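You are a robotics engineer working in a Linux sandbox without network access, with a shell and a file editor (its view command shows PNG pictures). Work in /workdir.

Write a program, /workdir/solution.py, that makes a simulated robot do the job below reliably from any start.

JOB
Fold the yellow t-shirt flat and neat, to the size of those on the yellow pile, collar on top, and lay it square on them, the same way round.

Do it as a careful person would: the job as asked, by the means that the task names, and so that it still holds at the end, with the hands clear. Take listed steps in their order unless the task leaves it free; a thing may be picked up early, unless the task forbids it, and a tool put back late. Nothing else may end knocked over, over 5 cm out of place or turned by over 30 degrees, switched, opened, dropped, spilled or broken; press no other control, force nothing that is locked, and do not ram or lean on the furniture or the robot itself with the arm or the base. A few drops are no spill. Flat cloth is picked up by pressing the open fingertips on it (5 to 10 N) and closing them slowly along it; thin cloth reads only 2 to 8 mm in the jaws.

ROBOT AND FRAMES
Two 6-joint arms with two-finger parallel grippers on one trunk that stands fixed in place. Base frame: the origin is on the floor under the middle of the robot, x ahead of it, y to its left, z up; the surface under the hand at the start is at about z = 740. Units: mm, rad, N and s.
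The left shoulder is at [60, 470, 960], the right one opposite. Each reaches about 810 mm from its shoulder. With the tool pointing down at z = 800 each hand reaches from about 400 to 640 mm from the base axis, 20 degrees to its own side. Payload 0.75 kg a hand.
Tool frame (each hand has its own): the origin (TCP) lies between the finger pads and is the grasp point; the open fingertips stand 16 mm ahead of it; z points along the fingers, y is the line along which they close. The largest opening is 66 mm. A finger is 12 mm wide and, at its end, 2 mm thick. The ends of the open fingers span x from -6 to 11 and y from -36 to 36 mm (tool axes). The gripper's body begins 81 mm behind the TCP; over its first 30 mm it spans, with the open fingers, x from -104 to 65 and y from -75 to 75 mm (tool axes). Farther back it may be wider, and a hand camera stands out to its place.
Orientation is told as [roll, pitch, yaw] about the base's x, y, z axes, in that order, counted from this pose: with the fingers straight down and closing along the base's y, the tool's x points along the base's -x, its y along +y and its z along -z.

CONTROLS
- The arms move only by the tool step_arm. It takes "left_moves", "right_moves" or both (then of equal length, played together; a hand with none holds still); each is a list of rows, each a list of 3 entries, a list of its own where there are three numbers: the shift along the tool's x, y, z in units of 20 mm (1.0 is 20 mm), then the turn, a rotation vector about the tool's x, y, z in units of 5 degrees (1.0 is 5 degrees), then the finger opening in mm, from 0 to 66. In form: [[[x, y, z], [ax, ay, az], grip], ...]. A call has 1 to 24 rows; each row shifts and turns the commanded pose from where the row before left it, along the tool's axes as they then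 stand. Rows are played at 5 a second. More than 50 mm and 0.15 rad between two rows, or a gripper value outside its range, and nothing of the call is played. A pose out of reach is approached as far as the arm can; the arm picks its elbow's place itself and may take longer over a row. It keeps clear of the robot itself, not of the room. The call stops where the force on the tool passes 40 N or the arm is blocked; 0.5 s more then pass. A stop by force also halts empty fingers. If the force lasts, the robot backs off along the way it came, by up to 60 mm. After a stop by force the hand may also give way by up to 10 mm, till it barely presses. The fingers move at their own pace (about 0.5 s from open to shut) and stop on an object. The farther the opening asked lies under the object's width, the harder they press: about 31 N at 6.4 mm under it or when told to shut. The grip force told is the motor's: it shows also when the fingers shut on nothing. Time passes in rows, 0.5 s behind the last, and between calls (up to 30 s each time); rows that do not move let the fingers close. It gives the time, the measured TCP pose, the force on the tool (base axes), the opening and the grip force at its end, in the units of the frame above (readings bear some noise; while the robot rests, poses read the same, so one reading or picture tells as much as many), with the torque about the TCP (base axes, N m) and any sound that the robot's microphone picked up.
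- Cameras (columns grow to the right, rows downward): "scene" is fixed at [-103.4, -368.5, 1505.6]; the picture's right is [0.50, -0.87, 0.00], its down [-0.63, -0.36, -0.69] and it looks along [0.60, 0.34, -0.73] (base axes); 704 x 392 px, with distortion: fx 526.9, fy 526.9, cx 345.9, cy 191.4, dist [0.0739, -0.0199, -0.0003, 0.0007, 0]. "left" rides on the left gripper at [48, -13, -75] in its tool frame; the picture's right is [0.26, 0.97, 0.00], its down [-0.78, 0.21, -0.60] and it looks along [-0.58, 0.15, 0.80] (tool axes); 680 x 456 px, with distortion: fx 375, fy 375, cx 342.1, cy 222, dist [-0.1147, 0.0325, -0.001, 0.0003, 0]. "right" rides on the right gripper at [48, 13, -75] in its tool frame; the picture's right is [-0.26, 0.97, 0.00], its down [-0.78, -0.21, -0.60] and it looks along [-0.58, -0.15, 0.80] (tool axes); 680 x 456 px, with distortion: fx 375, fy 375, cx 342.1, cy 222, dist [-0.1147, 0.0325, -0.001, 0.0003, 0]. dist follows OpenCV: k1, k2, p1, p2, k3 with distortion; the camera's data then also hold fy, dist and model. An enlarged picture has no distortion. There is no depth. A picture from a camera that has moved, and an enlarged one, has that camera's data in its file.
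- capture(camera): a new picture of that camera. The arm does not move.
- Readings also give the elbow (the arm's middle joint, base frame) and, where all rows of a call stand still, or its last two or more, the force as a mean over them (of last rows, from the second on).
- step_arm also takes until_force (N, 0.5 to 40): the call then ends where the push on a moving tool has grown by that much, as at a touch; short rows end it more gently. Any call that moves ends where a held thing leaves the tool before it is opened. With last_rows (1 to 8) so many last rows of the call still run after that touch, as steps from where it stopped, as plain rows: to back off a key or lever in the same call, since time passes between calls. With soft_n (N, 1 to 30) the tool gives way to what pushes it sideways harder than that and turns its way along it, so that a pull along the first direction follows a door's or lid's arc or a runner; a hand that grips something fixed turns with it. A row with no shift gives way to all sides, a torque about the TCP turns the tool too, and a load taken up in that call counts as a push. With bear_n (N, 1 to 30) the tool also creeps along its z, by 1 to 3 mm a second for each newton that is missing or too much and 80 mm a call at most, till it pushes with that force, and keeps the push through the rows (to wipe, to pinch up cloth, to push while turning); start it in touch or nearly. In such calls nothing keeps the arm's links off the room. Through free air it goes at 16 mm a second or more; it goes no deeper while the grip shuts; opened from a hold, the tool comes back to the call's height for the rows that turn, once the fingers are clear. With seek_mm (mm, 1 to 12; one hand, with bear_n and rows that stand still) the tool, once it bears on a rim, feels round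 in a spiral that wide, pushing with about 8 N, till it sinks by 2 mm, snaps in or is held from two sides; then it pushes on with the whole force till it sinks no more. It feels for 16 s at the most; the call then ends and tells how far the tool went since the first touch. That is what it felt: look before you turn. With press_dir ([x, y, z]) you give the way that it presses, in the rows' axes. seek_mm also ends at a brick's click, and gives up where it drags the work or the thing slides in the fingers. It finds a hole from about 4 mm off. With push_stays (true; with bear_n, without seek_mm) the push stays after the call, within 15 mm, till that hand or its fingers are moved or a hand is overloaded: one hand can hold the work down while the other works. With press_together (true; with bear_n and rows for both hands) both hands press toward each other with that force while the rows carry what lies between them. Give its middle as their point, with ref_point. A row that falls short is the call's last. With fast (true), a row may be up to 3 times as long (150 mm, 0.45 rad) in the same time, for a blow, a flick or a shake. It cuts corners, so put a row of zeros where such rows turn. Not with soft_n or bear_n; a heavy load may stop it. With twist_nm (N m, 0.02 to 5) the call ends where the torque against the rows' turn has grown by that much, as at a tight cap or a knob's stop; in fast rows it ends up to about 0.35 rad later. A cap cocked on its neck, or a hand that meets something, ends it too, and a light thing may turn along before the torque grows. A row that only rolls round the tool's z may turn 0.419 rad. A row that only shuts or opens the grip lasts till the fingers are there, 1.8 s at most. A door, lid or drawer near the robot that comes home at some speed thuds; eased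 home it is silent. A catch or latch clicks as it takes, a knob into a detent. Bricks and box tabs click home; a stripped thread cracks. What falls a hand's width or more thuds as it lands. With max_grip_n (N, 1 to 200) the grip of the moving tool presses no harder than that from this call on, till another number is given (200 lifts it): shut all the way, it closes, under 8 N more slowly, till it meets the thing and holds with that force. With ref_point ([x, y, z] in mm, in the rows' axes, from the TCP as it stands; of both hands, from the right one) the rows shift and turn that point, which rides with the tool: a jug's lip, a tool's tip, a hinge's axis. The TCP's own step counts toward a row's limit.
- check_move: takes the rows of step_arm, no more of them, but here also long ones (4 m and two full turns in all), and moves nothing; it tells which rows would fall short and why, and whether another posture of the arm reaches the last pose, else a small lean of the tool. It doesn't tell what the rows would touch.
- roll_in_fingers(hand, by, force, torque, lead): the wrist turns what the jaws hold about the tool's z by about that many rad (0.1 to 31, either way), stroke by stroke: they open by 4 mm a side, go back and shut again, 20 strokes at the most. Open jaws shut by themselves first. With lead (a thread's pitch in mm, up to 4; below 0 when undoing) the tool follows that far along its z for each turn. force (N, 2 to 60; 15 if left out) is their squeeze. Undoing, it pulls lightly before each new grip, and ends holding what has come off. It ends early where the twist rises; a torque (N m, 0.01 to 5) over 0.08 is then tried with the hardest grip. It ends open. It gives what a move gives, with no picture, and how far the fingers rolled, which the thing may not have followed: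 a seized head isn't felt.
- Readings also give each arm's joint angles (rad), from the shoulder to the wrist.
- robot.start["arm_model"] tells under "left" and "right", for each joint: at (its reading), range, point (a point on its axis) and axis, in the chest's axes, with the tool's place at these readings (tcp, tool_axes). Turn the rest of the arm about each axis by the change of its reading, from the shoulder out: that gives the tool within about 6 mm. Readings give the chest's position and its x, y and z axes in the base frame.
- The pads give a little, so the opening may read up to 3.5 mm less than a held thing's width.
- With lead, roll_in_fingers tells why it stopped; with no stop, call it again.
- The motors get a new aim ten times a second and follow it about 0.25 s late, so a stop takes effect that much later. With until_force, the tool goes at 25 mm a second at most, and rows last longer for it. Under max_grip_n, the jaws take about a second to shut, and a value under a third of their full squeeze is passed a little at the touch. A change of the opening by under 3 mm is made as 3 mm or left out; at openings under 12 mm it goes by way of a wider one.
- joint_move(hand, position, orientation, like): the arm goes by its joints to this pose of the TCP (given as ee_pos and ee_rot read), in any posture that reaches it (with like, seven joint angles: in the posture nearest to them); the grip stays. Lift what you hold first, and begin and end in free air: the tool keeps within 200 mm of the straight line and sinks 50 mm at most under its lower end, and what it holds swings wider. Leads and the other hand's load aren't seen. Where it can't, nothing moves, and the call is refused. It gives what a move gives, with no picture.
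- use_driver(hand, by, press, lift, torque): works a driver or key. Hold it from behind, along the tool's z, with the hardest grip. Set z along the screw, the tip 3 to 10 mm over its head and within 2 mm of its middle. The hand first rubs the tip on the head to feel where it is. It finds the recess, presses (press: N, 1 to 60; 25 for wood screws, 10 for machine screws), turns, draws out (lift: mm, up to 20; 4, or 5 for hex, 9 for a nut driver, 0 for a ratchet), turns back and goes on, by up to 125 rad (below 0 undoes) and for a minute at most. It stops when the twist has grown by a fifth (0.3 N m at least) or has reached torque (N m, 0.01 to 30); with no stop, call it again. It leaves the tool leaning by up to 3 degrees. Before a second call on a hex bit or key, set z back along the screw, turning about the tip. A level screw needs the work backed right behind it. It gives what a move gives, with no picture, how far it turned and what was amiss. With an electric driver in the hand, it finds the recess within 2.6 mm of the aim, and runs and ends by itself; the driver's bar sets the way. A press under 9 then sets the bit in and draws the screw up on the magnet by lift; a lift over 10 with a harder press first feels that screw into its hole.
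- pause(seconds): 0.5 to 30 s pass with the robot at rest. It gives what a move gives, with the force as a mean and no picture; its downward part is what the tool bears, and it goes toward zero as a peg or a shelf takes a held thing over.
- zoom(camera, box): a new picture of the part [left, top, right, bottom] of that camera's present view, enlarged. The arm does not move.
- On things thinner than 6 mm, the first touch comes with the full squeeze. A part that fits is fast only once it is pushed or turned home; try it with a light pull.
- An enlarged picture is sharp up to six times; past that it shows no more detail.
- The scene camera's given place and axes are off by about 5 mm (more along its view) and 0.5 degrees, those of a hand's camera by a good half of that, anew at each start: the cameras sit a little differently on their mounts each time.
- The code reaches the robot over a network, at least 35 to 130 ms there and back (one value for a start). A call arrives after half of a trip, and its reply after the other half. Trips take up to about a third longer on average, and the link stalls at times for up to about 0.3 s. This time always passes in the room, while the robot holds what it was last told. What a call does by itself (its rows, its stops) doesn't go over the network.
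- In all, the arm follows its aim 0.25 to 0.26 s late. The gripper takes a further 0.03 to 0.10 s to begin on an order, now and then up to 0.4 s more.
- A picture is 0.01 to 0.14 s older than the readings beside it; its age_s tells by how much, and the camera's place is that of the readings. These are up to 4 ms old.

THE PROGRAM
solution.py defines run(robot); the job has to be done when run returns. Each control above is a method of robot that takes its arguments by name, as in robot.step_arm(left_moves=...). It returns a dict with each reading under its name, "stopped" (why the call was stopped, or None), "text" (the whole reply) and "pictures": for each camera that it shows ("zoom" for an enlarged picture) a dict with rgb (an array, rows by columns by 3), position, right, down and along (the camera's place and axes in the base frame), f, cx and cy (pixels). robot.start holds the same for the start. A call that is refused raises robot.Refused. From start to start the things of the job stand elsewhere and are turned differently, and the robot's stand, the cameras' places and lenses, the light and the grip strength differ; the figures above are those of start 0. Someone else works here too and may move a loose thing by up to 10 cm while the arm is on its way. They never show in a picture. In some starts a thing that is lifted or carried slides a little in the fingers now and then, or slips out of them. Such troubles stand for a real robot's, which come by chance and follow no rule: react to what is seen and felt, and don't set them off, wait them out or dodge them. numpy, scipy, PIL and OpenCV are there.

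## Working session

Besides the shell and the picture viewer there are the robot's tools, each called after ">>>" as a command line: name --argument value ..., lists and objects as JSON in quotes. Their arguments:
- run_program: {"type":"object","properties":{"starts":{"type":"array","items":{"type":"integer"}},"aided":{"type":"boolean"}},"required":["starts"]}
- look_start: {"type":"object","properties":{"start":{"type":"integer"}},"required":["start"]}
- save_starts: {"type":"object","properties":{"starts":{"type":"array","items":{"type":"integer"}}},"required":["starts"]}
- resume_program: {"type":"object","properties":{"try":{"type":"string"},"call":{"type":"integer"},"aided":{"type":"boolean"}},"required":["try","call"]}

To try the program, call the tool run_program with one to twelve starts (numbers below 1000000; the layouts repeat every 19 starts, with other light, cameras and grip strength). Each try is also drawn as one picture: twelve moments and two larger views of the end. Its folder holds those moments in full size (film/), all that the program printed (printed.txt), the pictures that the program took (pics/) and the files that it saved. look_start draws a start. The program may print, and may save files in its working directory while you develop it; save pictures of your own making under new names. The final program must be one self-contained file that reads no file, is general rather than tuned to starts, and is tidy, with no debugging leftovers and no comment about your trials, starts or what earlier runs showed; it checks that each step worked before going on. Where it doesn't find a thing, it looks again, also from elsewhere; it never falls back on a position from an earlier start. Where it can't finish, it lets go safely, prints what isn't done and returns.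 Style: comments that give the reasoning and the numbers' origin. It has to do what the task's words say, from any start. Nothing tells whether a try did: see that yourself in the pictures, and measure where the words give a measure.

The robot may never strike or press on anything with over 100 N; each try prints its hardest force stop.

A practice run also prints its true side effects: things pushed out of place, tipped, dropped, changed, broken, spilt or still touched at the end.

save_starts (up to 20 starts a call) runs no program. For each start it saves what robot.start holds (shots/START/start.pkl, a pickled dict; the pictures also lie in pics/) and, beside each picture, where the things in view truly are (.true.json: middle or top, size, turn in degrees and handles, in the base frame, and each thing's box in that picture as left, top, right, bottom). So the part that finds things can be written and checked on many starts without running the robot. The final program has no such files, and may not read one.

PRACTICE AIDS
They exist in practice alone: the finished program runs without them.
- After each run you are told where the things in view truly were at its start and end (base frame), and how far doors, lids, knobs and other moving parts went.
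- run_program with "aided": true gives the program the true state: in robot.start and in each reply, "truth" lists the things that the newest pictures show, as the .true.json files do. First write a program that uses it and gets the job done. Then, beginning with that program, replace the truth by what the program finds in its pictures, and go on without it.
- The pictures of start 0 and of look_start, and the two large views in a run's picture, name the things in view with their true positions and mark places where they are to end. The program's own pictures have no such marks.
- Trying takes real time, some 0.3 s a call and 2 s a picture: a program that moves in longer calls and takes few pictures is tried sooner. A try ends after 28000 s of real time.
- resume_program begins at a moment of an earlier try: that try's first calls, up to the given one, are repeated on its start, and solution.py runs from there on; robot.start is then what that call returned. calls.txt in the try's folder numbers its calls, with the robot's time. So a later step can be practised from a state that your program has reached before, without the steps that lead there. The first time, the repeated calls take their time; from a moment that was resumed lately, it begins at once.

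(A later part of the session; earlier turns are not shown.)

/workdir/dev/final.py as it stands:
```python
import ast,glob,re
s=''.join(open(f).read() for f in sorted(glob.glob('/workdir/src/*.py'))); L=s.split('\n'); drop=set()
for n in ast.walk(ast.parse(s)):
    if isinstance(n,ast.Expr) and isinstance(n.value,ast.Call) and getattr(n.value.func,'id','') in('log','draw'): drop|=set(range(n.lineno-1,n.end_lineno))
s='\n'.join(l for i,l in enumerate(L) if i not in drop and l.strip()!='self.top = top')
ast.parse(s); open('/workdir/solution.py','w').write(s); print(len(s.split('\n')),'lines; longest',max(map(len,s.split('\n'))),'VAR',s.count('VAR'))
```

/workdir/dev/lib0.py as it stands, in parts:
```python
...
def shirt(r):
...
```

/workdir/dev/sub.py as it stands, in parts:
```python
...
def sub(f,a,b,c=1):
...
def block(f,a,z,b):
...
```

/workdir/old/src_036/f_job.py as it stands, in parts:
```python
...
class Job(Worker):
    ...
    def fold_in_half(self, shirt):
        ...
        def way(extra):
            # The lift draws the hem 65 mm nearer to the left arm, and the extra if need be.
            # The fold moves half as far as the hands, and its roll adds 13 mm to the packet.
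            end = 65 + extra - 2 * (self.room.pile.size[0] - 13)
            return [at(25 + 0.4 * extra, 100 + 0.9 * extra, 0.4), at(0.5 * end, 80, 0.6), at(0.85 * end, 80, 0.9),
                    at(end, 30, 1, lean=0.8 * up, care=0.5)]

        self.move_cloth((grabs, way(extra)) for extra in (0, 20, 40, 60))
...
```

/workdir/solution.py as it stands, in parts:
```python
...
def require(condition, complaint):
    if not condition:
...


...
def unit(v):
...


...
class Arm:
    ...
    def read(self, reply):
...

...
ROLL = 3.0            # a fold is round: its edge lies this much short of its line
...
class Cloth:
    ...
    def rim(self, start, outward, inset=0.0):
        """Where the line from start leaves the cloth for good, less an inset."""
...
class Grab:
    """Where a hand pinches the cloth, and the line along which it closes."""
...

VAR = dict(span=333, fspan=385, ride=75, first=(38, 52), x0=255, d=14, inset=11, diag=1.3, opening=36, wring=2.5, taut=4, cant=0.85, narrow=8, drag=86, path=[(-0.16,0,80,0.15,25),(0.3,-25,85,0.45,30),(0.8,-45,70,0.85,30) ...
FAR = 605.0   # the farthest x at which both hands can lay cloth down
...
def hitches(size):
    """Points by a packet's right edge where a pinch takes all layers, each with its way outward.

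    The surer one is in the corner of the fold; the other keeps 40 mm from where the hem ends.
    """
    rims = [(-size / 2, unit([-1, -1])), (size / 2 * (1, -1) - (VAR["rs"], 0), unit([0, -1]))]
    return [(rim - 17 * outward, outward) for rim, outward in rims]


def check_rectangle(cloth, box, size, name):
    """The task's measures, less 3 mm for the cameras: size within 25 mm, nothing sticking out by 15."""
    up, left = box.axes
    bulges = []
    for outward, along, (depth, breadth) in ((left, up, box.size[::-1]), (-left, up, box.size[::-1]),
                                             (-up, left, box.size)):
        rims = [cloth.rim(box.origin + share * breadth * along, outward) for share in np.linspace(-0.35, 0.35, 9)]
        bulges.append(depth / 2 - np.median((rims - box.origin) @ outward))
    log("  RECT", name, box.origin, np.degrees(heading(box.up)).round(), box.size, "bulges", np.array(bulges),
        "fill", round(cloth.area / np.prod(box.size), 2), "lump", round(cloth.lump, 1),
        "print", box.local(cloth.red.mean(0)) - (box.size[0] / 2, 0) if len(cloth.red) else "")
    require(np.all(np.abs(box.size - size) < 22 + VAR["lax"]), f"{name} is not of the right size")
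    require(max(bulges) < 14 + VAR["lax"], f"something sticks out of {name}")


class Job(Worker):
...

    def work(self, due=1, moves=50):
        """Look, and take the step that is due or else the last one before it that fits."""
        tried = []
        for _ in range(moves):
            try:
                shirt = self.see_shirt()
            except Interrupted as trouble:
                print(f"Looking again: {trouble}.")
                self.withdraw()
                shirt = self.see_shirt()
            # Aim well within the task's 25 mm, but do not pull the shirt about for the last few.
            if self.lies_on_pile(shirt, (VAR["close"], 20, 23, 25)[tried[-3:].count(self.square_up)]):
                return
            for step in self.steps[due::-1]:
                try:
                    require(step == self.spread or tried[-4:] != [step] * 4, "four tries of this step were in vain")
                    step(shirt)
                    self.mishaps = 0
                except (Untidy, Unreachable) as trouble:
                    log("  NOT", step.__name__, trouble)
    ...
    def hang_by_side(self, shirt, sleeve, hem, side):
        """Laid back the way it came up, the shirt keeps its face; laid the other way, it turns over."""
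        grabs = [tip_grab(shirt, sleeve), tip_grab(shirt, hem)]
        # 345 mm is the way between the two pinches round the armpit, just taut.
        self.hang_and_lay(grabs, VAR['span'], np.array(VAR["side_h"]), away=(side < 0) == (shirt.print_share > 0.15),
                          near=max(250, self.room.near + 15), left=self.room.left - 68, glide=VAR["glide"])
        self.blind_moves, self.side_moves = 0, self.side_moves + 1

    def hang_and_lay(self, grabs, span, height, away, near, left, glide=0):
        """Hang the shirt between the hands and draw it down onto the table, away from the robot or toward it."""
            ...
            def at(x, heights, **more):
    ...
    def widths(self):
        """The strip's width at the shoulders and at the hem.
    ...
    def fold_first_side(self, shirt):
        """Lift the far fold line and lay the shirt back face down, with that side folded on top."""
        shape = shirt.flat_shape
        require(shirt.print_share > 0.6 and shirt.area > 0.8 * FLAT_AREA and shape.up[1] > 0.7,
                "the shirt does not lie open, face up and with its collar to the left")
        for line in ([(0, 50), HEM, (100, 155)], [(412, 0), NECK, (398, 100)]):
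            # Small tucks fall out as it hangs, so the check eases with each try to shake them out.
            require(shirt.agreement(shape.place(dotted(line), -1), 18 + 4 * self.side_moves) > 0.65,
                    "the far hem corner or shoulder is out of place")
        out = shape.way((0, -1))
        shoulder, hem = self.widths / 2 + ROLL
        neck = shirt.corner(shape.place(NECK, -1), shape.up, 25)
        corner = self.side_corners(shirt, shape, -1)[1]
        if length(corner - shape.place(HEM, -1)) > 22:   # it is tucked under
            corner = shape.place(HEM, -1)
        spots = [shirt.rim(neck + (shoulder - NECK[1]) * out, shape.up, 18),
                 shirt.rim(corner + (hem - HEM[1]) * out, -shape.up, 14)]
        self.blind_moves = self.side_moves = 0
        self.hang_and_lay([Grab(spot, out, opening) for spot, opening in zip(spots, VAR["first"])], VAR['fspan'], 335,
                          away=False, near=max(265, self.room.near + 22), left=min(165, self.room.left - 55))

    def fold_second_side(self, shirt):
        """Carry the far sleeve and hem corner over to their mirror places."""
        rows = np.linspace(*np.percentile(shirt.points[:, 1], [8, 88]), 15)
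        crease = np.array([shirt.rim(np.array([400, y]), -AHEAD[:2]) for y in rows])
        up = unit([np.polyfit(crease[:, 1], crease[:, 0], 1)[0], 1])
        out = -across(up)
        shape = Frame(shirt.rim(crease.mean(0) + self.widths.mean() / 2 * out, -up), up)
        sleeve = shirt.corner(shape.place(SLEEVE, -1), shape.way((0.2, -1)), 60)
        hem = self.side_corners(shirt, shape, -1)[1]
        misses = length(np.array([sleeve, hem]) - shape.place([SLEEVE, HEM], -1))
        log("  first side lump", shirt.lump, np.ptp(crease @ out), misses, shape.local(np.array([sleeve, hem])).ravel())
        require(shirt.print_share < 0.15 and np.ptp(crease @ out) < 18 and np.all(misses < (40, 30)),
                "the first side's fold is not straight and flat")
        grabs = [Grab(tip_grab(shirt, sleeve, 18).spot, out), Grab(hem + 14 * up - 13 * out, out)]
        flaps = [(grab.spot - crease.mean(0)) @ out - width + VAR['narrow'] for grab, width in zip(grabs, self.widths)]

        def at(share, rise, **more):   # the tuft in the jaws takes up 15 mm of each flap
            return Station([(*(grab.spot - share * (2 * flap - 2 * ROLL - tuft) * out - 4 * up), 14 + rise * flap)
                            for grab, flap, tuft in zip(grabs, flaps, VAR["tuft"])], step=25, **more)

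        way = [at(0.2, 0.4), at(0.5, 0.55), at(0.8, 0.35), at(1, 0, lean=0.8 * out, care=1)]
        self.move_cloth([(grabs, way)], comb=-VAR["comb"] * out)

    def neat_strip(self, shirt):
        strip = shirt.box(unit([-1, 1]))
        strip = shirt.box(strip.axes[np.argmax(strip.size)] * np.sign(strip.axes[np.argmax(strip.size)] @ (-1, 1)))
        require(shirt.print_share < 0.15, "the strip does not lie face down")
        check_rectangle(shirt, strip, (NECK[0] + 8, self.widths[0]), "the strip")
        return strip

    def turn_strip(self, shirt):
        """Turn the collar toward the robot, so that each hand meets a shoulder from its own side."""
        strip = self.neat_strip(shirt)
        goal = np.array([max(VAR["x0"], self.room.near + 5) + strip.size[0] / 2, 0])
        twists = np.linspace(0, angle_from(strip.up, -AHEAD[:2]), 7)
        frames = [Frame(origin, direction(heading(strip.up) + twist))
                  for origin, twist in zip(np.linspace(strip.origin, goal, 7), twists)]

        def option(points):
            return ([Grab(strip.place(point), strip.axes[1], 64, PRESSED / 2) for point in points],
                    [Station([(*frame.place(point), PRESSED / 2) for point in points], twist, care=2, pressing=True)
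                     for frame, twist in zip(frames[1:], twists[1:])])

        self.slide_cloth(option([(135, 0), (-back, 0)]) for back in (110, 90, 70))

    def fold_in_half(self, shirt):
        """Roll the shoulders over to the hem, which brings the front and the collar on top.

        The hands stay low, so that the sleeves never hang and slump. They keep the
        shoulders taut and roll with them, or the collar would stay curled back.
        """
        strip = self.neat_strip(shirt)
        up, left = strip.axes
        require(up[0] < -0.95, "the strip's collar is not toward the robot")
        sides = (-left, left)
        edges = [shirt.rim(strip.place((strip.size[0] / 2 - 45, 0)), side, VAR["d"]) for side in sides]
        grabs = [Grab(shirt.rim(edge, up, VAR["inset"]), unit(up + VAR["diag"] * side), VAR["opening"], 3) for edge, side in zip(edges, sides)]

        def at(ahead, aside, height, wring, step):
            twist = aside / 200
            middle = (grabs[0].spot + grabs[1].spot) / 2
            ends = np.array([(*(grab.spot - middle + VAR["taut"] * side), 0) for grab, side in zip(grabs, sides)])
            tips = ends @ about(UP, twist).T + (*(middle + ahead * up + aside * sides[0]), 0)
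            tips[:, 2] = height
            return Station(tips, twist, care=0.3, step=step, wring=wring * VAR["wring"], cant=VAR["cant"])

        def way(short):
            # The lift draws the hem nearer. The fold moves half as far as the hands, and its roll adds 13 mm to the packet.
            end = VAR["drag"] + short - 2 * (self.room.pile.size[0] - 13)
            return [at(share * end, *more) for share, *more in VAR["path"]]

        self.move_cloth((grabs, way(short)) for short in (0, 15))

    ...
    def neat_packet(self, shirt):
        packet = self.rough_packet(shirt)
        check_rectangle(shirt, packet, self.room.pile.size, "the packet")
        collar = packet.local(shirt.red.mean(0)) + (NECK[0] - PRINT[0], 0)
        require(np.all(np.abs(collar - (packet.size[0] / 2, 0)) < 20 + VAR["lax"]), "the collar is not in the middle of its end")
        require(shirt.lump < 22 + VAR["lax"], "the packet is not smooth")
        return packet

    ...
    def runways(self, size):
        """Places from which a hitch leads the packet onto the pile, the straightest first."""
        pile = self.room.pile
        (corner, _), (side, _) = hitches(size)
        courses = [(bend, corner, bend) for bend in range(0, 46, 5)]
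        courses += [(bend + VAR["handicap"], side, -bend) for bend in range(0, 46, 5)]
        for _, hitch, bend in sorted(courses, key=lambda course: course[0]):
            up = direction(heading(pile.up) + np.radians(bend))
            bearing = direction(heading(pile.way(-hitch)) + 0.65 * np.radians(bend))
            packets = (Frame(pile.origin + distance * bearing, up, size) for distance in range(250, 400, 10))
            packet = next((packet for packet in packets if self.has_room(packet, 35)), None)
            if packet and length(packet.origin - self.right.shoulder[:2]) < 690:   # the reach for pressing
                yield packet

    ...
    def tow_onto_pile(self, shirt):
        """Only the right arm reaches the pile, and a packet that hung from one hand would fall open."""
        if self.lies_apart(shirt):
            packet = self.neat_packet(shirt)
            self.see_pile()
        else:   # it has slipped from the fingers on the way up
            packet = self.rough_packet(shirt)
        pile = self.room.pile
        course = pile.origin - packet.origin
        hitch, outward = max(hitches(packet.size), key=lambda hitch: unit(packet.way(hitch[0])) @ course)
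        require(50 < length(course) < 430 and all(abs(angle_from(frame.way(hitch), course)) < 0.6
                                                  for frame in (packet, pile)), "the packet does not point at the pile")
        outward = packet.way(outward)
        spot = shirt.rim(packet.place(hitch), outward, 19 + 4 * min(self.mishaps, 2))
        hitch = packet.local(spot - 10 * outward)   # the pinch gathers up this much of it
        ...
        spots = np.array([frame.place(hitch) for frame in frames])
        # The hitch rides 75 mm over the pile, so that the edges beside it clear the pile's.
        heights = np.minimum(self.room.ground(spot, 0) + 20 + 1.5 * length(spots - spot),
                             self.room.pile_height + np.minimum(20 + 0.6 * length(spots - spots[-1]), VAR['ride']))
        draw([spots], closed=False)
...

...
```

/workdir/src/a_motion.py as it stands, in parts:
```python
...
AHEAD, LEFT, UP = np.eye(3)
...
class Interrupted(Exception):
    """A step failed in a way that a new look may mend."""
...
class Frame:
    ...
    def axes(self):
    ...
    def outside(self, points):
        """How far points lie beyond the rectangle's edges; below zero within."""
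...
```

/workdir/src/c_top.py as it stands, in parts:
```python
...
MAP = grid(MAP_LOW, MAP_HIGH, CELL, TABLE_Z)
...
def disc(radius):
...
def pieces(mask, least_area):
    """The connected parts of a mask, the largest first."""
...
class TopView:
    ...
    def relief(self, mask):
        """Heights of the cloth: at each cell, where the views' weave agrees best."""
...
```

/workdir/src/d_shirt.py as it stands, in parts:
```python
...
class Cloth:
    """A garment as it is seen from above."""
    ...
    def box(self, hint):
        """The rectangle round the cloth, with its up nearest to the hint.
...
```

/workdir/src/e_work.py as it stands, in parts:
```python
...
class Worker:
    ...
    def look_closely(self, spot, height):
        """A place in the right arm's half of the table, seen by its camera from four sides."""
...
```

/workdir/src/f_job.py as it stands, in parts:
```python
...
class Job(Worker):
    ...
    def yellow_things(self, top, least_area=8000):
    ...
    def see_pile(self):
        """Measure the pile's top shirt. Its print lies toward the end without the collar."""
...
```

```bash
cd /workdir && cat src/b_camera.py src/c_top.py dev/dbg.py dev/sub.py
```

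```text
# ----------------------------------------------------------------- cameras

class View:
    """A picture, with its lens and the place that it was taken from."""

    def __init__(self, picture, arm=None):
        self.rgb = np.ascontiguousarray(picture["rgb"], np.uint8)
        self.lens = np.array([[picture["f"], 0, picture["cx"]],
                              [0, picture.get("fy", picture["f"]), picture["cy"]], [0, 0, 1]])
        self.dist = np.array(picture.get("dist", np.zeros(5)), float)
        self.position = np.array(picture["position"], float)
        self.axes = np.column_stack([picture["right"], picture["down"], picture["along"]])
        self.arm = arm
        if arm:
            tip, axes = arm.motors
            self.angles = arm.angles(arm.motors)
            self.on_tool = (axes.T @ (self.position - tip), axes.T @ self.axes)
            self.correct()

    def correct(self):
        """Place a hand camera by its arm's present calibration."""
        arm = self.arm
        tip, axes = arm.pose(self.angles + arm.offset)
        self.position = tip + axes @ (self.on_tool[0] + arm.mount[3:])
        self.axes = axes @ turn(arm.mount[:3]) @ self.on_tool[1]

    def pixels(self, points):
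        local = ((points - self.position) @ self.axes).astype(np.float32)
        depth = np.maximum(local[..., 2], 1)
        x, y = np.clip(local[..., 0] / depth, -3, 3), np.clip(local[..., 1] / depth, -3, 3)
        k1, k2, p1, p2, k3 = self.dist.tolist()
        r2 = x * x + y * y
        gain = 1 + r2 * (k1 + r2 * (k2 + r2 * k3))
        bent = np.stack([x * gain + 2 * p1 * x * y + p2 * (r2 + 2 * x * x),
                         y * gain + 2 * p2 * x * y + p1 * (r2 + 2 * y * y)], -1)
        bent[r2 > 2] = 9   # far outside the picture the lens formula folds back
        return (bent * self.lens.diagonal()[:2] + self.lens[:2, 2]).astype(np.float32)

    def sample(self, image, points):
        """The values of an image of this view where a grid of points shows."""
        return cv2.remap(image, self.pixels(points), None, cv2.INTER_LINEAR)

    def shows_past(self, balls, radius):
        """A mask of the pixels whose rays miss all the balls."""
        rows, columns = np.indices(self.rgb.shape[:2])
        rays = unit(np.dstack([columns, rows, np.ones(rows.shape)]) @ np.linalg.inv(self.lens).T @ self.axes.T)
        offsets = balls - self.position
        return np.all(rays @ offsets.T < np.sqrt(np.maximum(length(offsets) ** 2 - radius ** 2, 0)), axis=-1)

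    def colours(self):
        """Masks of the yellow cloth, of its red print and of the bare table."""
        smooth = cv2.GaussianBlur(self.rgb, (0, 0), 0.8).astype(np.float32)
        _, sat, val = cv2.split(cv2.cvtColor(smooth, cv2.COLOR_RGB2HSV))
        # The table is the bright grey thing in view: it gives the white balance.
        grey = sat < max(0.3, np.percentile(sat, 5) + 0.01)
        white = np.median(smooth[grey & (val >= np.percentile(val[grey], 75))], axis=0)
        hue, sat, val = cv2.split(cv2.cvtColor(smooth / np.maximum(white, 1), cv2.COLOR_RGB2HSV))
        yellow = (hue > 39) & (hue < 66) & (sat > 0.42) & (val > 0.2)   # wood lies below hue 39
        red = ((hue < 22) | (hue > 345)) & (sat > 0.5) & (val > 0.35)
        return yellow, red, (sat < 0.25) & (val > 0.6)

    def weave(self):
        """The cloth's fine pattern at an even contrast, stacked on its mask."""
        yellow, red, _ = self.colours()
        mask = cv2.morphologyEx(np.float32(yellow | red), cv2.MORPH_CLOSE, np.ones((9, 9)))
        mask = cv2.erode(mask, np.ones((3, 3)))

        def blur(image, sigma):
            return cv2.GaussianBlur(image * mask, (0, 0), sigma) / (cv2.GaussianBlur(mask, (0, 0), sigma) + 1e-6)

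        light = np.log(np.float32(self.rgb[..., :2]).mean(2) + 5)
        detail = blur(light, 0.7) - blur(light, 2.5)
        return np.dstack([mask * detail / np.sqrt(blur(detail ** 2, 2.5) + 1e-6), mask])


def grid(low, high, cell, z):
    """Points of a level plane; rows run along x and columns along y."""
    x, y = np.meshgrid(np.arange(low[0], high[0], cell), np.arange(low[1], high[1], cell), indexing="ij")
    return np.stack([x, y, np.full(x.shape, z)], -1).astype(float)


def camera_pose(arm, eye, target, yaw):
    """The pose whose camera sees the target between the open fingers.

    The camera is at eye, or as much nearer to the shoulder as reach demands.
    """
    lens = np.array([48, -13 * arm.side, -75 - TIP])   # from the task's camera data
    sight = unit([-0.55, 0.15 * arm.side, 0.82])
    rough = tool_axes(yaw, -0.6)
    for retreat in range(0, 240, 10):
        place = eye + retreat * unit(arm.shoulder - eye)
        now, wanted = rough @ sight, unit(target - place)
        axes = about(unit(np.cross(now, wanted)), np.arccos(np.clip(now @ wanted, -1, 1))) @ rough
        if arm.allows(arm.angles((place - axes @ lens, axes)), 0.03):
            return place - axes @ lens, axes
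    return None


def cloth_features(view):
    """SIFT features of the cloth's weave and print, and the rays to them.

    They are found in a top view, which makes far-apart views look alike.
    """
    points = grid((150, -660), (720, 240), 1.0, TABLE_Z + 35)
    yellow, red, _ = view.colours()
    mask = cv2.morphologyEx(view.sample(np.uint8(yellow | red), points), cv2.MORPH_CLOSE, np.ones((15, 15)))
    sift = cv2.SIFT_create(1200, contrastThreshold=0.005)
    keys, descriptors = sift.detectAndCompute(view.sample(view.rgb, points)[..., 1],
                                              cv2.erode(mask, np.ones((7, 7))))
    places = points[0, 0] + np.array([(k.pt[1], k.pt[0], 0) for k in keys]).reshape(-1, 3)
    rays = (places - view.position) @ view.axes
    return places[:, :2], descriptors, rays / np.linalg.norm(rays, axis=1, keepdims=True)


def match_views(views):
    """Rows of (view i, view j, ray in i, ray in j) for features seen twice."""
    features = [cloth_features(view) for view in views]
    matches = []
    for (i, a), (j, b) in itertools.combinations(enumerate(features), 2):
        if min(len(a[0]), len(b[0])) < 10:
            continue
        pairs = np.array([(m.queryIdx, m.trainIdx) for m, second in cv2.BFMatcher().knnMatch(a[1], b[1], 2)
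                          if m.distance < 0.72 * second.distance])
        if len(pairs) < 8:
            continue
        _, agree = cv2.estimateAffine2D(a[0][pairs[:, 0]], b[0][pairs[:, 1]], ransacReprojThreshold=6)
        pairs = pairs[agree.ravel() > 0]
        if len(pairs) >= 8:
            matches += [(i, j, a[2][m], b[2][n]) for m, n in pairs[::1 + len(pairs) // 25]]
    return matches


def fit_offsets(arms, views):
    """Set the joint offsets so that rays to the same feature meet.

    Returns the share of features whose rays then meet within 1.5 pixels.
    """
    matches = match_views(views)
    if sum(views[i].arm is not views[j].arm for i, j, _, _ in matches) < 30:
        return 0.0
    first, second, rays1, rays2 = (np.array(column) for column in zip(*matches))
    # Expected sizes: the wrist bears the task's 2 to 6 degrees, the long links
    # only its "some millimetres"; a camera's mount is off 0.3 degrees and 3 mm.
    spread = np.r_[np.radians([1, 0.5, 0.5, 3, 3, 3, 0.25, 0.25, 0.25]), 2, 2, 2]

    def misses(x):
        for arm, values in zip(arms, x.reshape(2, -1) * spread):
            arm.offset, arm.mount = values[:6], values[6:]
        for view in views:
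            view.correct()
        eyes, axes = np.array([v.position for v in views]), np.array([v.axes for v in views])
        u = np.einsum("nij,nj->ni", axes[first], rays1)
        v = np.einsum("nij,nj->ni", axes[second], rays2)
        base = eyes[second] - eyes[first]
        scale = np.sqrt((np.cross(base, u) ** 2 + np.cross(base, v) ** 2).sum(1)) + 1e-6
        return views[0].lens[0, 0] * (np.cross(u, v) * base).sum(1) / scale

    def residuals(x, knee):
        r = misses(x)   # beyond the knee, false matches count less and less
        return np.r_[0.5 * r / (1 + (r / knee) ** 2) ** 0.3, x]

    x = np.zeros(2 * len(spread))
    for knee in (10, 1):
        x = least_squares(residuals, x, args=(knee,), max_nfev=12).x
    return np.mean(np.abs(misses(x)) < 1.5)


def calibration_poses(arm, target):
    """Views of the target that between them work every joint of the arm."""
    # The camera's place from the target (ahead, to the arm's side, up) and
    # the hand's yaw from the arm's own heading.
    stations = [(-20, 170, 300, 0), (80, 130, 260, 70), (0, 20, 330, 120), (-40, 60, 450, 95),
                (60, 30, 250, 10), (100, 200, 330, -60), (-50, 40, 260, -80), (30, 100, 480, -135)]
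    poses = []
    for ahead, aside, up, yaw in stations:
        eye = target + [ahead, aside * arm.side, up]
        eye[:2] = np.clip(eye[:2], (300, -330), (560, 250))   # clear of the trunk and the walls
        poses.append(camera_pose(arm, eye, target, heading(eye - arm.shoulder) + arm.side * np.radians(yaw)))
    return [pose for pose in poses if pose]

# ---------------------------------------------------------------- top view

CELL = 2.0                             # mm; about the hand cameras' resolution
MAP_LOW = np.array([80.0, -740.0])     # the map spans all that the arms reach
MAP_HIGH = np.array([940.0, 340.0])
MAP = grid(MAP_LOW, MAP_HIGH, CELL, TABLE_Z)


def to_cells(xy):
    """Base-frame points as (column, row) of the map."""
    return ((np.asarray(xy) - MAP_LOW) / CELL)[..., ::-1]


def to_mm(cells):
    return np.asarray(cells, float)[..., ::-1] * CELL + MAP_LOW


def disc(radius):
    size = 2 * int(round(radius / CELL)) + 1
    return cv2.getStructuringElement(cv2.MORPH_ELLIPSE, (size, size))


def places(mask):
    return np.argwhere(mask) * CELL + MAP_LOW


def outline(mask):
    contours, _ = cv2.findContours(np.uint8(mask), cv2.RETR_EXTERNAL, cv2.CHAIN_APPROX_NONE)
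    return to_mm(max(contours, key=cv2.contourArea)[:, 0])


def pieces(mask, least_area):
    """The connected parts of a mask, the largest first."""
    labels, count = ndimage.label(mask)
    areas = np.bincount(labels.ravel(), minlength=count + 1) * CELL ** 2
    return [labels == i for i in np.argsort(-areas) if i and areas[i] >= least_area]


class TopView:
    """Several views merged on a level plane."""

    def __init__(self, views, height=3.0):
        self.views = views
        points = MAP + height * UP
        votes = sum(np.float32(view.sample(np.float32(np.dstack(view.colours())), points) > 0.5)
                    for view in views)
        yellow, red, table = votes.transpose(2, 0, 1)
        # Raised cloth hides table behind it, so one sight of bare table decides.
        cloth = cv2.morphologyEx(np.uint8((yellow + red > 0) & (table == 0)), cv2.MORPH_CLOSE, disc(4))
        self.cloth = cv2.morphologyEx(np.uint8(ndimage.binary_fill_holes(cloth)), cv2.MORPH_OPEN, disc(2)) > 0
        self.red = self.cloth & (red > yellow)
        self.table = table > 0

    def table_edges(self):
        """The table's near and far x and its left and right y, from where it ends in the pictures."""
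        surface = pieces(cv2.morphologyEx(np.uint8(self.table | self.cloth), cv2.MORPH_OPEN, disc(6)), 0)[0]
        x, y = places(surface).T
        near = [x[y == column].min() for column in np.arange(-200, 121, 20) if np.any(y == column)]
        left = [y[x == row].max() for row in np.arange(340, 641, 20) if np.any(x == row)]
        right = [y[x == row].min() for row in np.arange(380, 541, 20) if np.any(x == row)]
        # The far wall may be as pale as the table, but the gap between them is a dark line.
        points = grid((700, -260), (1020, 160), CELL, TABLE_Z)
        darkness = sum(cv2.morphologyEx(view.sample(np.float32(view.rgb).mean(2), points), cv2.MORPH_BLACKHAT,
                                        np.ones((11, 1))).sum(1) for view in self.views)
        return np.median(near), points[darkness.argmax(), 0, 0], np.percentile(left, 20), np.percentile(right, 70)

    def relief(self, mask):
        """Heights of the cloth: at each cell, where the views' weave agrees best."""
        rows, columns = ndimage.find_objects(cv2.dilate(np.uint8(mask), disc(10)))[0]
        points = MAP[rows, columns]
        weaves = [view.weave() for view in self.views]
        levels, scores = np.arange(-15.0, 100.0, 3.0), []
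        for level in levels:
            seen = np.array([view.sample(weave, points + level * UP) for view, weave in zip(self.views, weaves)])
            pairs = cv2.GaussianBlur(seen.sum(0) ** 2 - (seen ** 2).sum(0), (0, 0), 3)
            scores.append(pairs[..., 0] / (pairs[..., 1] + 0.5))
        scores = np.array(scores)
        peak = np.clip(scores.argmax(0), 1, len(levels) - 2)
        below, top, over = (np.take_along_axis(scores, peak[None] + i, 0)[0] for i in (-1, 0, 1))
        fine = np.clip((over - below) / (2 * np.maximum(2 * top - below - over, 1e-6)), -1, 1)
        # Cells without a clear match take the height of the nearest that has one.
        nearest = ndimage.distance_transform_edt(top < 0.17, return_distances=False, return_indices=True)
        heights = np.zeros(mask.shape, np.float32)
        heights[rows, columns] = ndimage.median_filter((levels[peak] + 3 * fine)[tuple(nearest)], 7)
        return heights * mask

# ---- development only
import pickle, time, traceback
LOGF=None
def log(*a):
    global LOGF
    if LOGF is None: LOGF=open('log.txt','w')
    with np.printoptions(precision=1,suppress=True,legacy='1.25'): print(*a,file=LOGF,flush=True)
class Spy:
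    def __init__(s,robot):
        s.r=robot; s.start=robot.start; s.Refused=robot.Refused; s.t0=time.time(); s.truth=None; s.pile=None; s.motion=None; s.note(robot.start); s.n=0
        if 'arm_model' not in s.start:
            s.start=dict(robot.pause(seconds=0.5) if 'left_ee_pos' not in s.start else s.start)
            s.start['arm_model']={h:{'point':[[60,470*g,0]]*3+[[60,470*g,305.9]]*2+[[360,470*g,305.9]]*2,'tcp':[559.8,470*g,305.9]} for h,g in(('left',1),('right',-1))}
    def note(s,r):
        for t in r.get('truth') or []:
            if t['name']=='yellow t-shirt': s.truth=t
            if t['name'].startswith('folded') and t['centre'][2]>762: s.pile=t
    def __getattr__(s,name):
        def f(**k):
            s.n+=1
            try: r=getattr(s.r,name)(**k)
            except s.Refused as e: log(f'  #{s.n} REFUSED',e); raise
            s.note(r)
            if 'left_ee_pos' in r:
                s.last=r; txt=f"  #{s.n} rows {len(k.get('left_moves',[]))} t {r['t']} real {time.time()-s.t0:.0f}"
                for a in s.motion.arms if s.motion else []:
                    a.read(r); e=a.motors[0]-a.sent[0]
                    txt+=' | %s at %s err %s F %s w %s'%(a.name[0],a.actual[0].round().astype(int),e.round().astype(int),np.round(r[a.name+'_force']).astype(int),a.width)
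                log(txt)
                for l in r['text'].split('\n'):
                    if l and not l.startswith(('t:','left_','right_','chest','left joints allow','right joints allow')): log('     >',l)
            return r
        return f
    def tell(s,tag=''):
        if s.truth: log('TRUTH',tag,{k:v for k,v in s.truth.items() if k not in('name','box')})
def mosaic(views,height=3.0,low=(120,-700),high=(820,320),cell=1.0,centre=None):
    pts=grid(low,high,cell,TABLE_Z); pts[...,2]+=height; acc=np.zeros(pts.shape,np.float32); W=np.zeros(pts.shape[:2],np.float32)
    for v in views:
        y,r,t=v.colours(); m=cv2.morphologyEx(np.uint8(y|r|t),cv2.MORPH_CLOSE,np.ones((25,25)))
        m[[0,-1]]=0; m[:,[0,-1]]=0
        px=v.pixels(pts); w=cv2.remap(np.minimum(cv2.distanceTransform(m,cv2.DIST_L2,3),25)/25+0.02,px,None,1)**4
        d=np.float32(v.position-pts); w=w*(d[...,2]/np.linalg.norm(d,axis=-1))**12*(1 if v.arm else 0.02)
        acc+=w[...,None]*cv2.remap(v.rgb,px,None,1); W+=w
    return np.uint8(acc/np.maximum(W,1e-20)[...,None])
NSAVE=[0]; LAST={}
PX=lambda p:np.int32(np.round((np.asarray(p,float)[...,:2]-[120,-700])[...,::-1]))
def save_top(top,tag,lines=(),dots=(),height=3.0,relief=None):
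    NSAVE[0]+=1; LAST['name']=f'top{NSAVE[0]:02d}_{tag}.jpg'; LAST['im']=np.ascontiguousarray(mosaic(top.views,height)[...,::-1])
    draw(lines,dots); dump_views(top.views,f'views{NSAVE[0]:02d}')
    if relief is not None:
        im=cv2.applyColorMap(np.uint8(np.clip((relief+5)/55,0,1)*255),cv2.COLORMAP_TURBO); im[relief==0]=200
        cv2.imwrite(f'rel{NSAVE[0]:02d}.jpg',cv2.resize(im,None,fx=2,fy=2)[40:740,40:1060][::-1,::-1])
def draw(lines=(),dots=(),colour=(255,0,0),closed=True,thick=1):
    if not LAST: return
    for l in lines: cv2.polylines(LAST['im'],[PX(l)],closed,colour,thick)
    for d in dots: cv2.circle(LAST['im'],tuple(PX(d).tolist()),4,(255,0,255),-1)
    cv2.imwrite(LAST['name'],LAST['im'][::-1,::-1],[1,92])
def dump_views(views,name):
    pickle.dump([dict({k:x for k,x in v.__dict__.items() if k not in('masks',)},arm=v.arm.name if v.arm else None,rgb=cv2.imencode('.jpg',v.rgb,[1,97])[1]) for v in views],open(name+'.pkl','wb'))
_wp=Worker.plan
def _m(self,options):
    r=_wp(self,options); grabs=r[0]
    log('MOVE',[(a.name[0],g.spot,np.degrees(heading(g.closing)).round()) for a,g in grabs.items()])
    draw([[g.spot-g.opening/2*unit(g.closing),g.spot+g.opening/2*unit(g.closing)] for g in grabs.values()],colour=(0,120,0),thick=2)
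    return r
Worker.plan=_m
_look=Worker.look
def _l(self,stops,target=None,height=3.0): self.top=_look(self,stops,target,height); self.toph=height; return self.top
Worker.look=_l
TAG=['start']
def _wrap(name,tag):
    f=getattr(Job,name)
    def g(self,*a,**k):
        FILM[0]=FILMS.get(name,0)
        try: r=f(self,*a,**k); TAG[0]=tag; return r
        except (Untidy,Unreachable): raise
        except Interrupted as e: TAG[0]=tag+'X'; log('INTERRUPTED',name,e); raise
        finally: FILM[0]=0
    g.__name__=name; setattr(Job,name,g)
FILMS={}
for n,t in dict(drag_out='drag',hang_by_ends='ends',hang_by_side='side',fold_first_side='first',fold_second_side='strip',turn_strip='turned',fold_in_half='half',slide_to_runway='slid',tow_onto_pile='towed',square_up='squared').items(): _wrap(n,t)
def seen(self,C,tag,base=0):
    log('LOOK',NSAVE[0]+1,tag,'area %.2f print %.2f'%(C.area/FLAT_AREA,C.print_share),'H',np.percentile(C.heights,[5,25,50,75,95])-base,'call',self.robot.n,'middle',C.centre)
    H=np.zeros(C.mask.shape); H[C.mask]=C.heights-base+1e-3
    save_top(self.top,tag,[C.edge],self.robot.truth['own_corners'] if self.robot.truth else (),self.toph,H); self.robot.tell(tag); return C
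_ss=Job.see_shirt
def _s(self):
    C=_ss(self)
    if self.lies_apart(C): return seen(self,C,TAG[0])
    self.toph=60; seen(self,C,TAG[0],self.room.pile_height+5); draw([self.room.pile.corners()],colour=(0,0,255)); log('  pile truth',self.robot.pile and (self.robot.pile['centre'],self.robot.pile['yaw']+90)); return C
Job.see_shirt=_s
_sp=Job.see_pile
def _q(self):
    try: _sp(self)
    finally: dump_views(self.top.views,'pileviews')
    log('PILE',self.room.pile.origin,np.degrees(heading(self.room.pile.up)).round(1),self.room.pile.size,round(self.room.pile_height,1),'truth',self.robot.pile and (self.robot.pile['centre'],self.robot.pile['yaw']+90))
Job.see_pile=_q
_fs=Cloth.flat_shape.func
def _f(self):
    F=_fs(self); log('  fit agreement %.2f'%self.agreement(F.place(dotted(SHAPE))),F.up); draw([F.place(SHAPE)],colour=(0,0,255)); return F
Cloth.flat_shape.func=_f
_cal=Worker.calibrate
def _c(self,t,v):
    q=_cal(self,t,v); log('cal',t,round(q,2),[np.degrees(a.offset) for a in self.arms]); pickle.dump([(a.offset,a.mount) for a in self.arms],open('offsets.pkl','wb')); return q
Worker.calibrate=_c
_plan=Motion.plan
def _p(self,arms,closings,stations):
    t=time.process_time()
    try: poses,cost=_plan(self,arms,closings,stations)
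    except Unreachable as e: log('  unreachable',e,np.array(stations[-1].tips).round().tolist()); raise
    log('  plan cost %.2f cpu %.1f'%(cost,time.process_time()-t),[(a.name[0],'off',np.degrees(wrap(heading(poses[0][a][1][:,1])-heading(c),np.pi)).round(),'z0',poses[0][a][1][:2,2],'z1',poses[-1][a][1][:2,2]) for a,c in zip(arms,closings)],'to',np.array(stations[-1].tips).round().astype(int).tolist())
    return poses,cost
Motion.plan=_p
FILM=[0,0]
_play=Motion.play
def _pl(self,rows,fast=False):
    if not FILM[0] or len(rows)<10 or not any(g==0 for _,g in rows[0].values()): return _play(self,rows,fast)
    for i in range(0,len(rows),FILM[0]):
        _play(self,rows[i:i+FILM[0]],fast); snap(self)
def snap(M):
    p=M.robot.capture(camera='scene')['pictures']['scene']; FILM[1]+=1
    cv2.imwrite(f'snap{FILM[1]:02d}.jpg',np.ascontiguousarray(p['rgb'][...,::-1]))
Motion.play=_pl
A='src/a_motion.py'; B='src/b_camera.py'; C='src/c_top.py'; D='src/d_shirt.py'; W='src/e_work.py'; F='src/f_job.py'
def sub(f,a,b,c=1):
    s=open(f).read(); assert a in s,(f,a); open(f,'w').write(s.replace(a,b,c))
def block(f,a,z,b):
    s=open(f).read(); i=s.index(a); j=s.index(z,i) if z else len(s); open(f,'w').write(s[:i]+b+s[j:])
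```

```bash
cd /workdir && cat dev/rect.py | head -30; python3 dev/rect.py 049 | cut -c1-260; python3 dev/rect.py 047 | cut -c1-260
```

```text
import sys,glob,re
for r in sorted(glob.glob('/workdir/runs/%s*'%sys.argv[1]),key=lambda r:(len(r),r)):
    t=open(r+'/log.txt').read(); o=[]
    for seg in t.split('LOOK ')[1:]:
        m=re.search(r'RECT.*?\[.*?\].*?\[(.*?)\] bulges \[(.*?)\] fill (\S+) lump (\S+) print ?(\[.*\])?',seg)
        f=lambda s:[int(round(float(x))) for x in s.strip('[]').split()]
        if m: o.append('%s %dx%d b%d l%d'%(seg.split()[1][:3],*f(m[1]),max(f(m[2])),f(m[4])[0])+(' p%d,%d'%tuple(f(m[5])) if m[5] else '')+''.join(' c%d'%f(c)[0] for c in re.findall(r'STACK.*corners (\S+)',seg)))
    print(r.split('start')[-1].rjust(3),' | '.join(o))
381 str 436x172 b3 l8 | tur 438x172 b5 l11 | hal 226x176 b3 l11 p-146,-8 | sli 224x176 b3 l9 p-148,-12 | tow 229x191 b4 l11 p-148,-8 c24 | squ 226x191 b3 l7 p-143,-7 c10
416 str 432x174 b6 l10 | tur 429x169 b4 l12 | hal 228x178 b2 l24 p-148,-11 | sli 226x183 b3 l22 p-153,-15 | tow 223x190 b4 l26 p-146,-12 c6
436 str 434x173 b7 l13 | tur 444x167 b10 l13 | hal 226x184 b4 l22 p-150,-17 | sli 227x185 b3 l15 p-150,-18 | tow 220x194 b3 l15 p-153,-22 c17 | squ 221x190 b3 l12 p-149,-20 c5
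442 str 437x174 b5 l10 | tur 440x173 b5 l11 | hal 222x180 b3 l12 p-146,-12 | sli 222x186 b5 l12 p-148,-16 | tow 223x190 b4 l14 p-146,-16 c9
467 str 438x174 b3 l12 | tur 436x171 b4 l13 | hal 216x196 b4 l9 p-139,-18 | sli 218x196 b4 l5 p-142,-23 | tow 223x200 b3 l7 p-153,-29 | squ 218x201 b3 l7 p-144,-23 c13
483 str 434x178 b6 l10 | tur 433x176 b6 l15 | hal 230x188 b2 l11 p-144,-13 | sli 228x190 b3 l9 p-144,-12 | tow 222x198 b3 l11 p-143,-16 c17 | squ 221x202 b4 l14 p-140,-16 c7
495 
530 str 434x179 b4 l13 | tur 438x176 b3 l11 | hal 228x190 b4 l13 p-142,-10 | sli 230x194 b3 l11 p-148,-16 | tow 228x201 b6 l12 p-143,-11 c28 | squ 228x201 b3 l8 p-143,-10 c18
550 str 434x177 b9 l14 | tur 440x170 b6 l14 | hal 227x183 b6 l19 p-147,-18 | sli 228x185 b4 l13 p-145,-20 | tow 221x190 b5 l13 p-148,-25 c16 | squ 221x185 b3 l14 p-146,-24 c9
560 str 438x170 b4 l10 | tur 442x169 b4 l10 | hal 232x180 b4 l10 p-153,-5 | sli 228x178 b4 l10 p-153,-7 | tow 219x189 b3 l9 p-151,-9 c8
577 str 441x181 b7 l13 | tur 435x182 b10 l18 | hal 228x190 b6 l24 p-139,-15 | sli 227x193 b5 l14 p-146,-12 | tow 223x204 b5 l12 p-141,-15 c30 | squ 224x207 b5 l8 p-140,-14 c17
599 str 436x176 b4 l8 | tur 438x171 b3 l9 | hal 220x186 b6 l16 p-138,-7 | sli 219x186 b2 l17 p-141,-14 | tow 214x188 b2 l20 p-141,-13 | tow 212x199 b3 l18 p-148,-20 c13 | squ 216x197 b3 l15 p-148,-19 c9
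  1 str 436x186 b4 l10 | tur 438x177 b9 l10 | hal 222x198 b2 l10 p-143,-16 | sli 220x196 b2 l11 p-146,-20
  2 str 439x176 b5 l7 | tur 442x174 b6 l9 | hal 215x182 b2 l7 p-146,-12 | sli 215x185 b2 l7 p-146,-12 | tow 213x201 b3 l8 p-152,-17 c12 | squ 214x202 b5 l9 p-151,-15 c12
  3 str 438x183 b8 l9 | tur 438x173 b4 l9 | hal 218x200 b8 l11 p-153,-10 | sli 215x207 b7 l11 p-154,-18 | str 452x174 b17 l7 | tur 454x170 b15 l9
  5 str 434x184 b9 l12 | tur 436x185 b11 l18 | hal 219x195 b2 l13 p-142,-14 | sli 218x191 b2 l12 p-146,-22 | tow 221x205 b4 l13 p-146,-24 c28 | squ 221x202 b3 l10 p-146,-23 c19
  7 str 438x187 b10 l10 | tur 439x177 b6 l10 | hal 220x188 b3 l14 p-145,-10 | sli 219x197 b5 l14 p-148,-11 | tow 217x213 b7 l12 p-141,-19 c24 | squ 216x218 b7 l12 p-141,-17 c18
  8 str 435x182 b8 l7 | tur 432x181 b10 l6 | hal 219x189 b4 l10 p-143,-11 | sli 220x194 b2 l8 p-145,-13 | tow 218x203 b3 l9 p-152,-21 c20 | squ 216x201 b3 l8 p-147,-19 c12
  9 str 441x182 b4 l9 | tur 444x176 b5 l24 | hal 220x200 b3 l14 p-144,-20 | sli 215x207 b4 l6 p-142,-20 | tow 212x210 b2 l7 p-149,-29 c36 | squ 211x211 b3 l8 p-145,-28 c18
 10 str 437x180 b5 l10 | tur 442x175 b4 l10 | hal 222x190 b4 l9 p-148,-20 | sli 225x190 b3 l11 p-152,-19 | tow 224x201 b7 l9 p-159,-25 c31 | squ 217x202 b3 l10 p-152,-24 c14
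 11 str 431x187 b10 l6 | tur 434x183 b9 l7 | hal 227x193 b5 l14 p-139,-18 | sli 227x197 b5 l12 p-144,-22 | tow 221x202 b2 l12 p-144,-27 c20 | squ 225x201 b4 l15 p-143,-23 c13
 15 str 436x190 b8 l8 | tur 439x184 b5 l7 | hal 224x208 b5 l11 p-149,-13 | sli 220x203 b3 l11 p-145,-16 | tow 219x204 b4 l13 p-149,-23 c24 | squ 220x208 b4 l12 p-149,-22 c24 | squ 218x206 b5 l12 p-148,-21 c22
 16 str 438x181 b3 l10 | tur 439x173 b5 l11 | hal 224x203 b4 l10 p-144,-14 | sli 226x204 b2 l10 p-148,-18 | tow 222x215 b4 l11 p-155,-27 c19 | squ 226x215 b5 l12 p-155,-25 c17
 18 str 441x189 b8 l6 | tur 447x188 b8 l7 | hal 222x193 b3 l10 p-145,-6 | sli 224x198 b4 l10 p-145,-8
```

```bash
cd /workdir && cp -r src old/src_049 && python3 - <<'E'
exec(open('dev/sub.py').read())
block(F,'VAR = dict(','FAR = ','')
sub(F,'(VAR["rs"], 0)','(55, 0)')
sub(F,'''    The surer one is in the corner of the fold; the other keeps 40 mm from where the hem ends.''','''    The surer one is in the corner of the fold; the other keeps well behind where the hem ends.''')
sub(F,'''def check_rectangle(cloth, box, size, name):
    """The task's measures, less 3 mm for the cameras: size within 25 mm, nothing sticking out by 15."""''','''def check_rectangle(cloth, box, size, name, slack=0):
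    """The task's measures, less a little for the cameras: size within 25 mm, nothing sticking out by 15."""''')
sub(F,'< 22 + VAR["lax"]), f"{name}','< 22 + slack), f"{name}')
sub(F,'14 + VAR["lax"]','14 + slack')
sub(F,'(VAR["close"], 20, 23, 25)','(12, 17, 21, 24)')
sub(F,'def work(self, due=1, moves=50)','def work(self, due=1, moves=70)')
sub(F,'''        # 345 mm is the way between the two pinches round the armpit, just taut.
        self.hang_and_lay(grabs, VAR['span'], np.array(VAR["side_h"]), away=(side < 0) == (shirt.print_share > 0.15),
                          near=max(250, self.room.near + 15), left=self.room.left - 68, glide=VAR["glide"])''','''        # The way between the two pinches round the armpit is 345 mm; drawn quite taut, the cloth pleats.
        self.hang_and_lay(grabs, 335, np.array([395, 375]), away=(side < 0) == (shirt.print_share > 0.15),
                          near=max(250, self.room.near + 15), left=self.room.left - 68, glide=50)''')
sub(F,'''        self.hang_and_lay([Grab(spot, out, opening) for spot, opening in zip(spots, VAR["first"])], VAR['fspan'], 335,
''','''        # The hem's pinch is the wider one, so that it takes the back layer along with the front.
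        grabs = [Grab(spot, out, opening) for spot, opening in zip(spots, (38, 52))]
        self.hang_and_lay(grabs, span=385, height=335,
''')
sub(F,"- width + VAR['narrow'] for","- width + 6 for")
sub(F,'''(2 * flap - 2 * ROLL - tuft) * out - 4 * up), 14 + rise * flap)
                            for grab, flap, tuft in zip(grabs, flaps, VAR["tuft"])]''','''(2 * flap - 2 * ROLL - 15) * out - 4 * up), 14 + rise * flap)
                            for grab, flap in zip(grabs, flaps)]''')
sub(F,'comb=-VAR["comb"] * out','comb=-40 * out')
sub(F,'self.widths[0]), "the strip")','self.widths[0]), "the strip", slack=6)')
sub(F,'max(VAR["x0"], self','max(255, self')
sub(F,'side, VAR["d"])','side, 14)')
sub(F,'''[Grab(shirt.rim(edge, up, VAR["inset"]), unit(up + VAR["diag"] * side), VAR["opening"], 3) for edge, side in zip(edges, sides)]''','''[Grab(shirt.rim(edge, up, 11), unit(up + 1.3 * side), 36, 3) for edge, side in zip(edges, sides)]''')
sub(F,'VAR["taut"] * side','4 * side')
sub(F,'wring=wring * VAR["wring"], cant=VAR["cant"]','wring=2.5 * wring, cant=0.85')
sub(F,'''            # The lift draws the hem nearer. The fold moves half as far as the hands, and its roll adds 13 mm to the packet.
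            end = VAR["drag"] + short - 2 * (self.room.pile.size[0] - 13)
            return [at(share * end, *more) for share, *more in VAR["path"]]''','''            # The fold moves half as far as the hands, and its roll adds 13 mm to the packet.
            # Of the hands' way, 86 mm are saved by the tufts, the roll and the hem's creeping nearer.
            end = 86 + short - 2 * (self.room.pile.size[0] - 13)
            return [at(-0.16 * end, 0, 80, 0.15, 25), at(0.3 * end, -30, 85, 0.45, 30), at(0.8 * end, -55, 70, 0.85, 30),
                    at(0.97 * end, 24, 42, 1, 20), at(end, 8, 32, 1, 20)]''')
sub(F,'''        require(np.all(np.abs(collar - (packet.size[0] / 2, 0)) < 20 + VAR["lax"]), "the collar is not in the middle of its end")
        require(shirt.lump < 22 + VAR["lax"], "the packet is not smooth")''','''        require(np.all(np.abs(collar - (packet.size[0] / 2, 0)) < 32), "the collar is not in the middle of its end")
        require(shirt.lump < 25, "the packet is not smooth")''')
sub(F,'VAR["handicap"]','15')
sub(F,"VAR['ride']",'82')
sub(F,"The hitch rides 75 mm over","The hitch rides high over")
E
grep -n VAR src/*.py; python3 dev/final.py; python3 -m pyflakes solution.py 2>&1 | head
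```

```text
1598 lines; longest 126 VAR 0
python3.13: No module named pyflakes
```

```bash
cd /workdir && python3 - <<'E'
exec(open('dev/sub.py').read())
block(F,'    def see_pile(self):','    # Spreading','''    def see_pile(self):
        """Measure the pile's top shirt. Its print lies toward the end without the collar."""
        room = self.room
        footprint = room.pile.outside(MAP[..., :2]) < 0
        for aside in ((0, 0), (-50, 50), (-50, -50)):
            top = self.look_closely(room.pile.origin + aside, room.pile_height - 5)
            mask = max(self.yellow_things(top), key=lambda mask: mask[footprint].sum(), default=footprint)
            heights = top.relief(mask)
            level = cv2.morphologyEx(np.uint8(mask & (heights > 0.65 * room.pile_height)), cv2.MORPH_OPEN, disc(10))
            for part in pieces(ndimage.binary_fill_holes(level), 20000):
                shirt = Cloth(part, top.red, heights)
                frame = shirt.box(AHEAD[:2])
                long_way = frame.axes[np.argmax(frame.size)]
                if shirt.print_share > 0.3:
                    room.pile = shirt.box(long_way * np.sign(long_way @ (frame.origin - shirt.red.mean(0))))
                    room.pile.size += 7   # its rounded edges reach a little beyond the level top
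                    room.pile_height = np.median(shirt.heights)
                    return
        raise Interrupted("the pile's top was not made out")

''')
E
python3 dev/final.py; python3 -c "
used={*range(20),20,41,62,82,108,131,148,170,171,194,221,242,381,416,436,442,467,483,495,530,550,560,577,599}
print([(n,n%19) for n in range(1000,1019)])"
```

```text
1599 lines; longest 126 VAR 0
[(1000, 12), (1001, 13), (1002, 14), (1003, 15), (1004, 16), (1005, 17), (1006, 18), (1007, 0), (1008, 1), (1009, 2), (1010, 3), (1011, 4), (1012, 5), (1013, 6), (1014, 7), (1015, 8), (1016, 9), (1017, 10), (1018, 11)]
```

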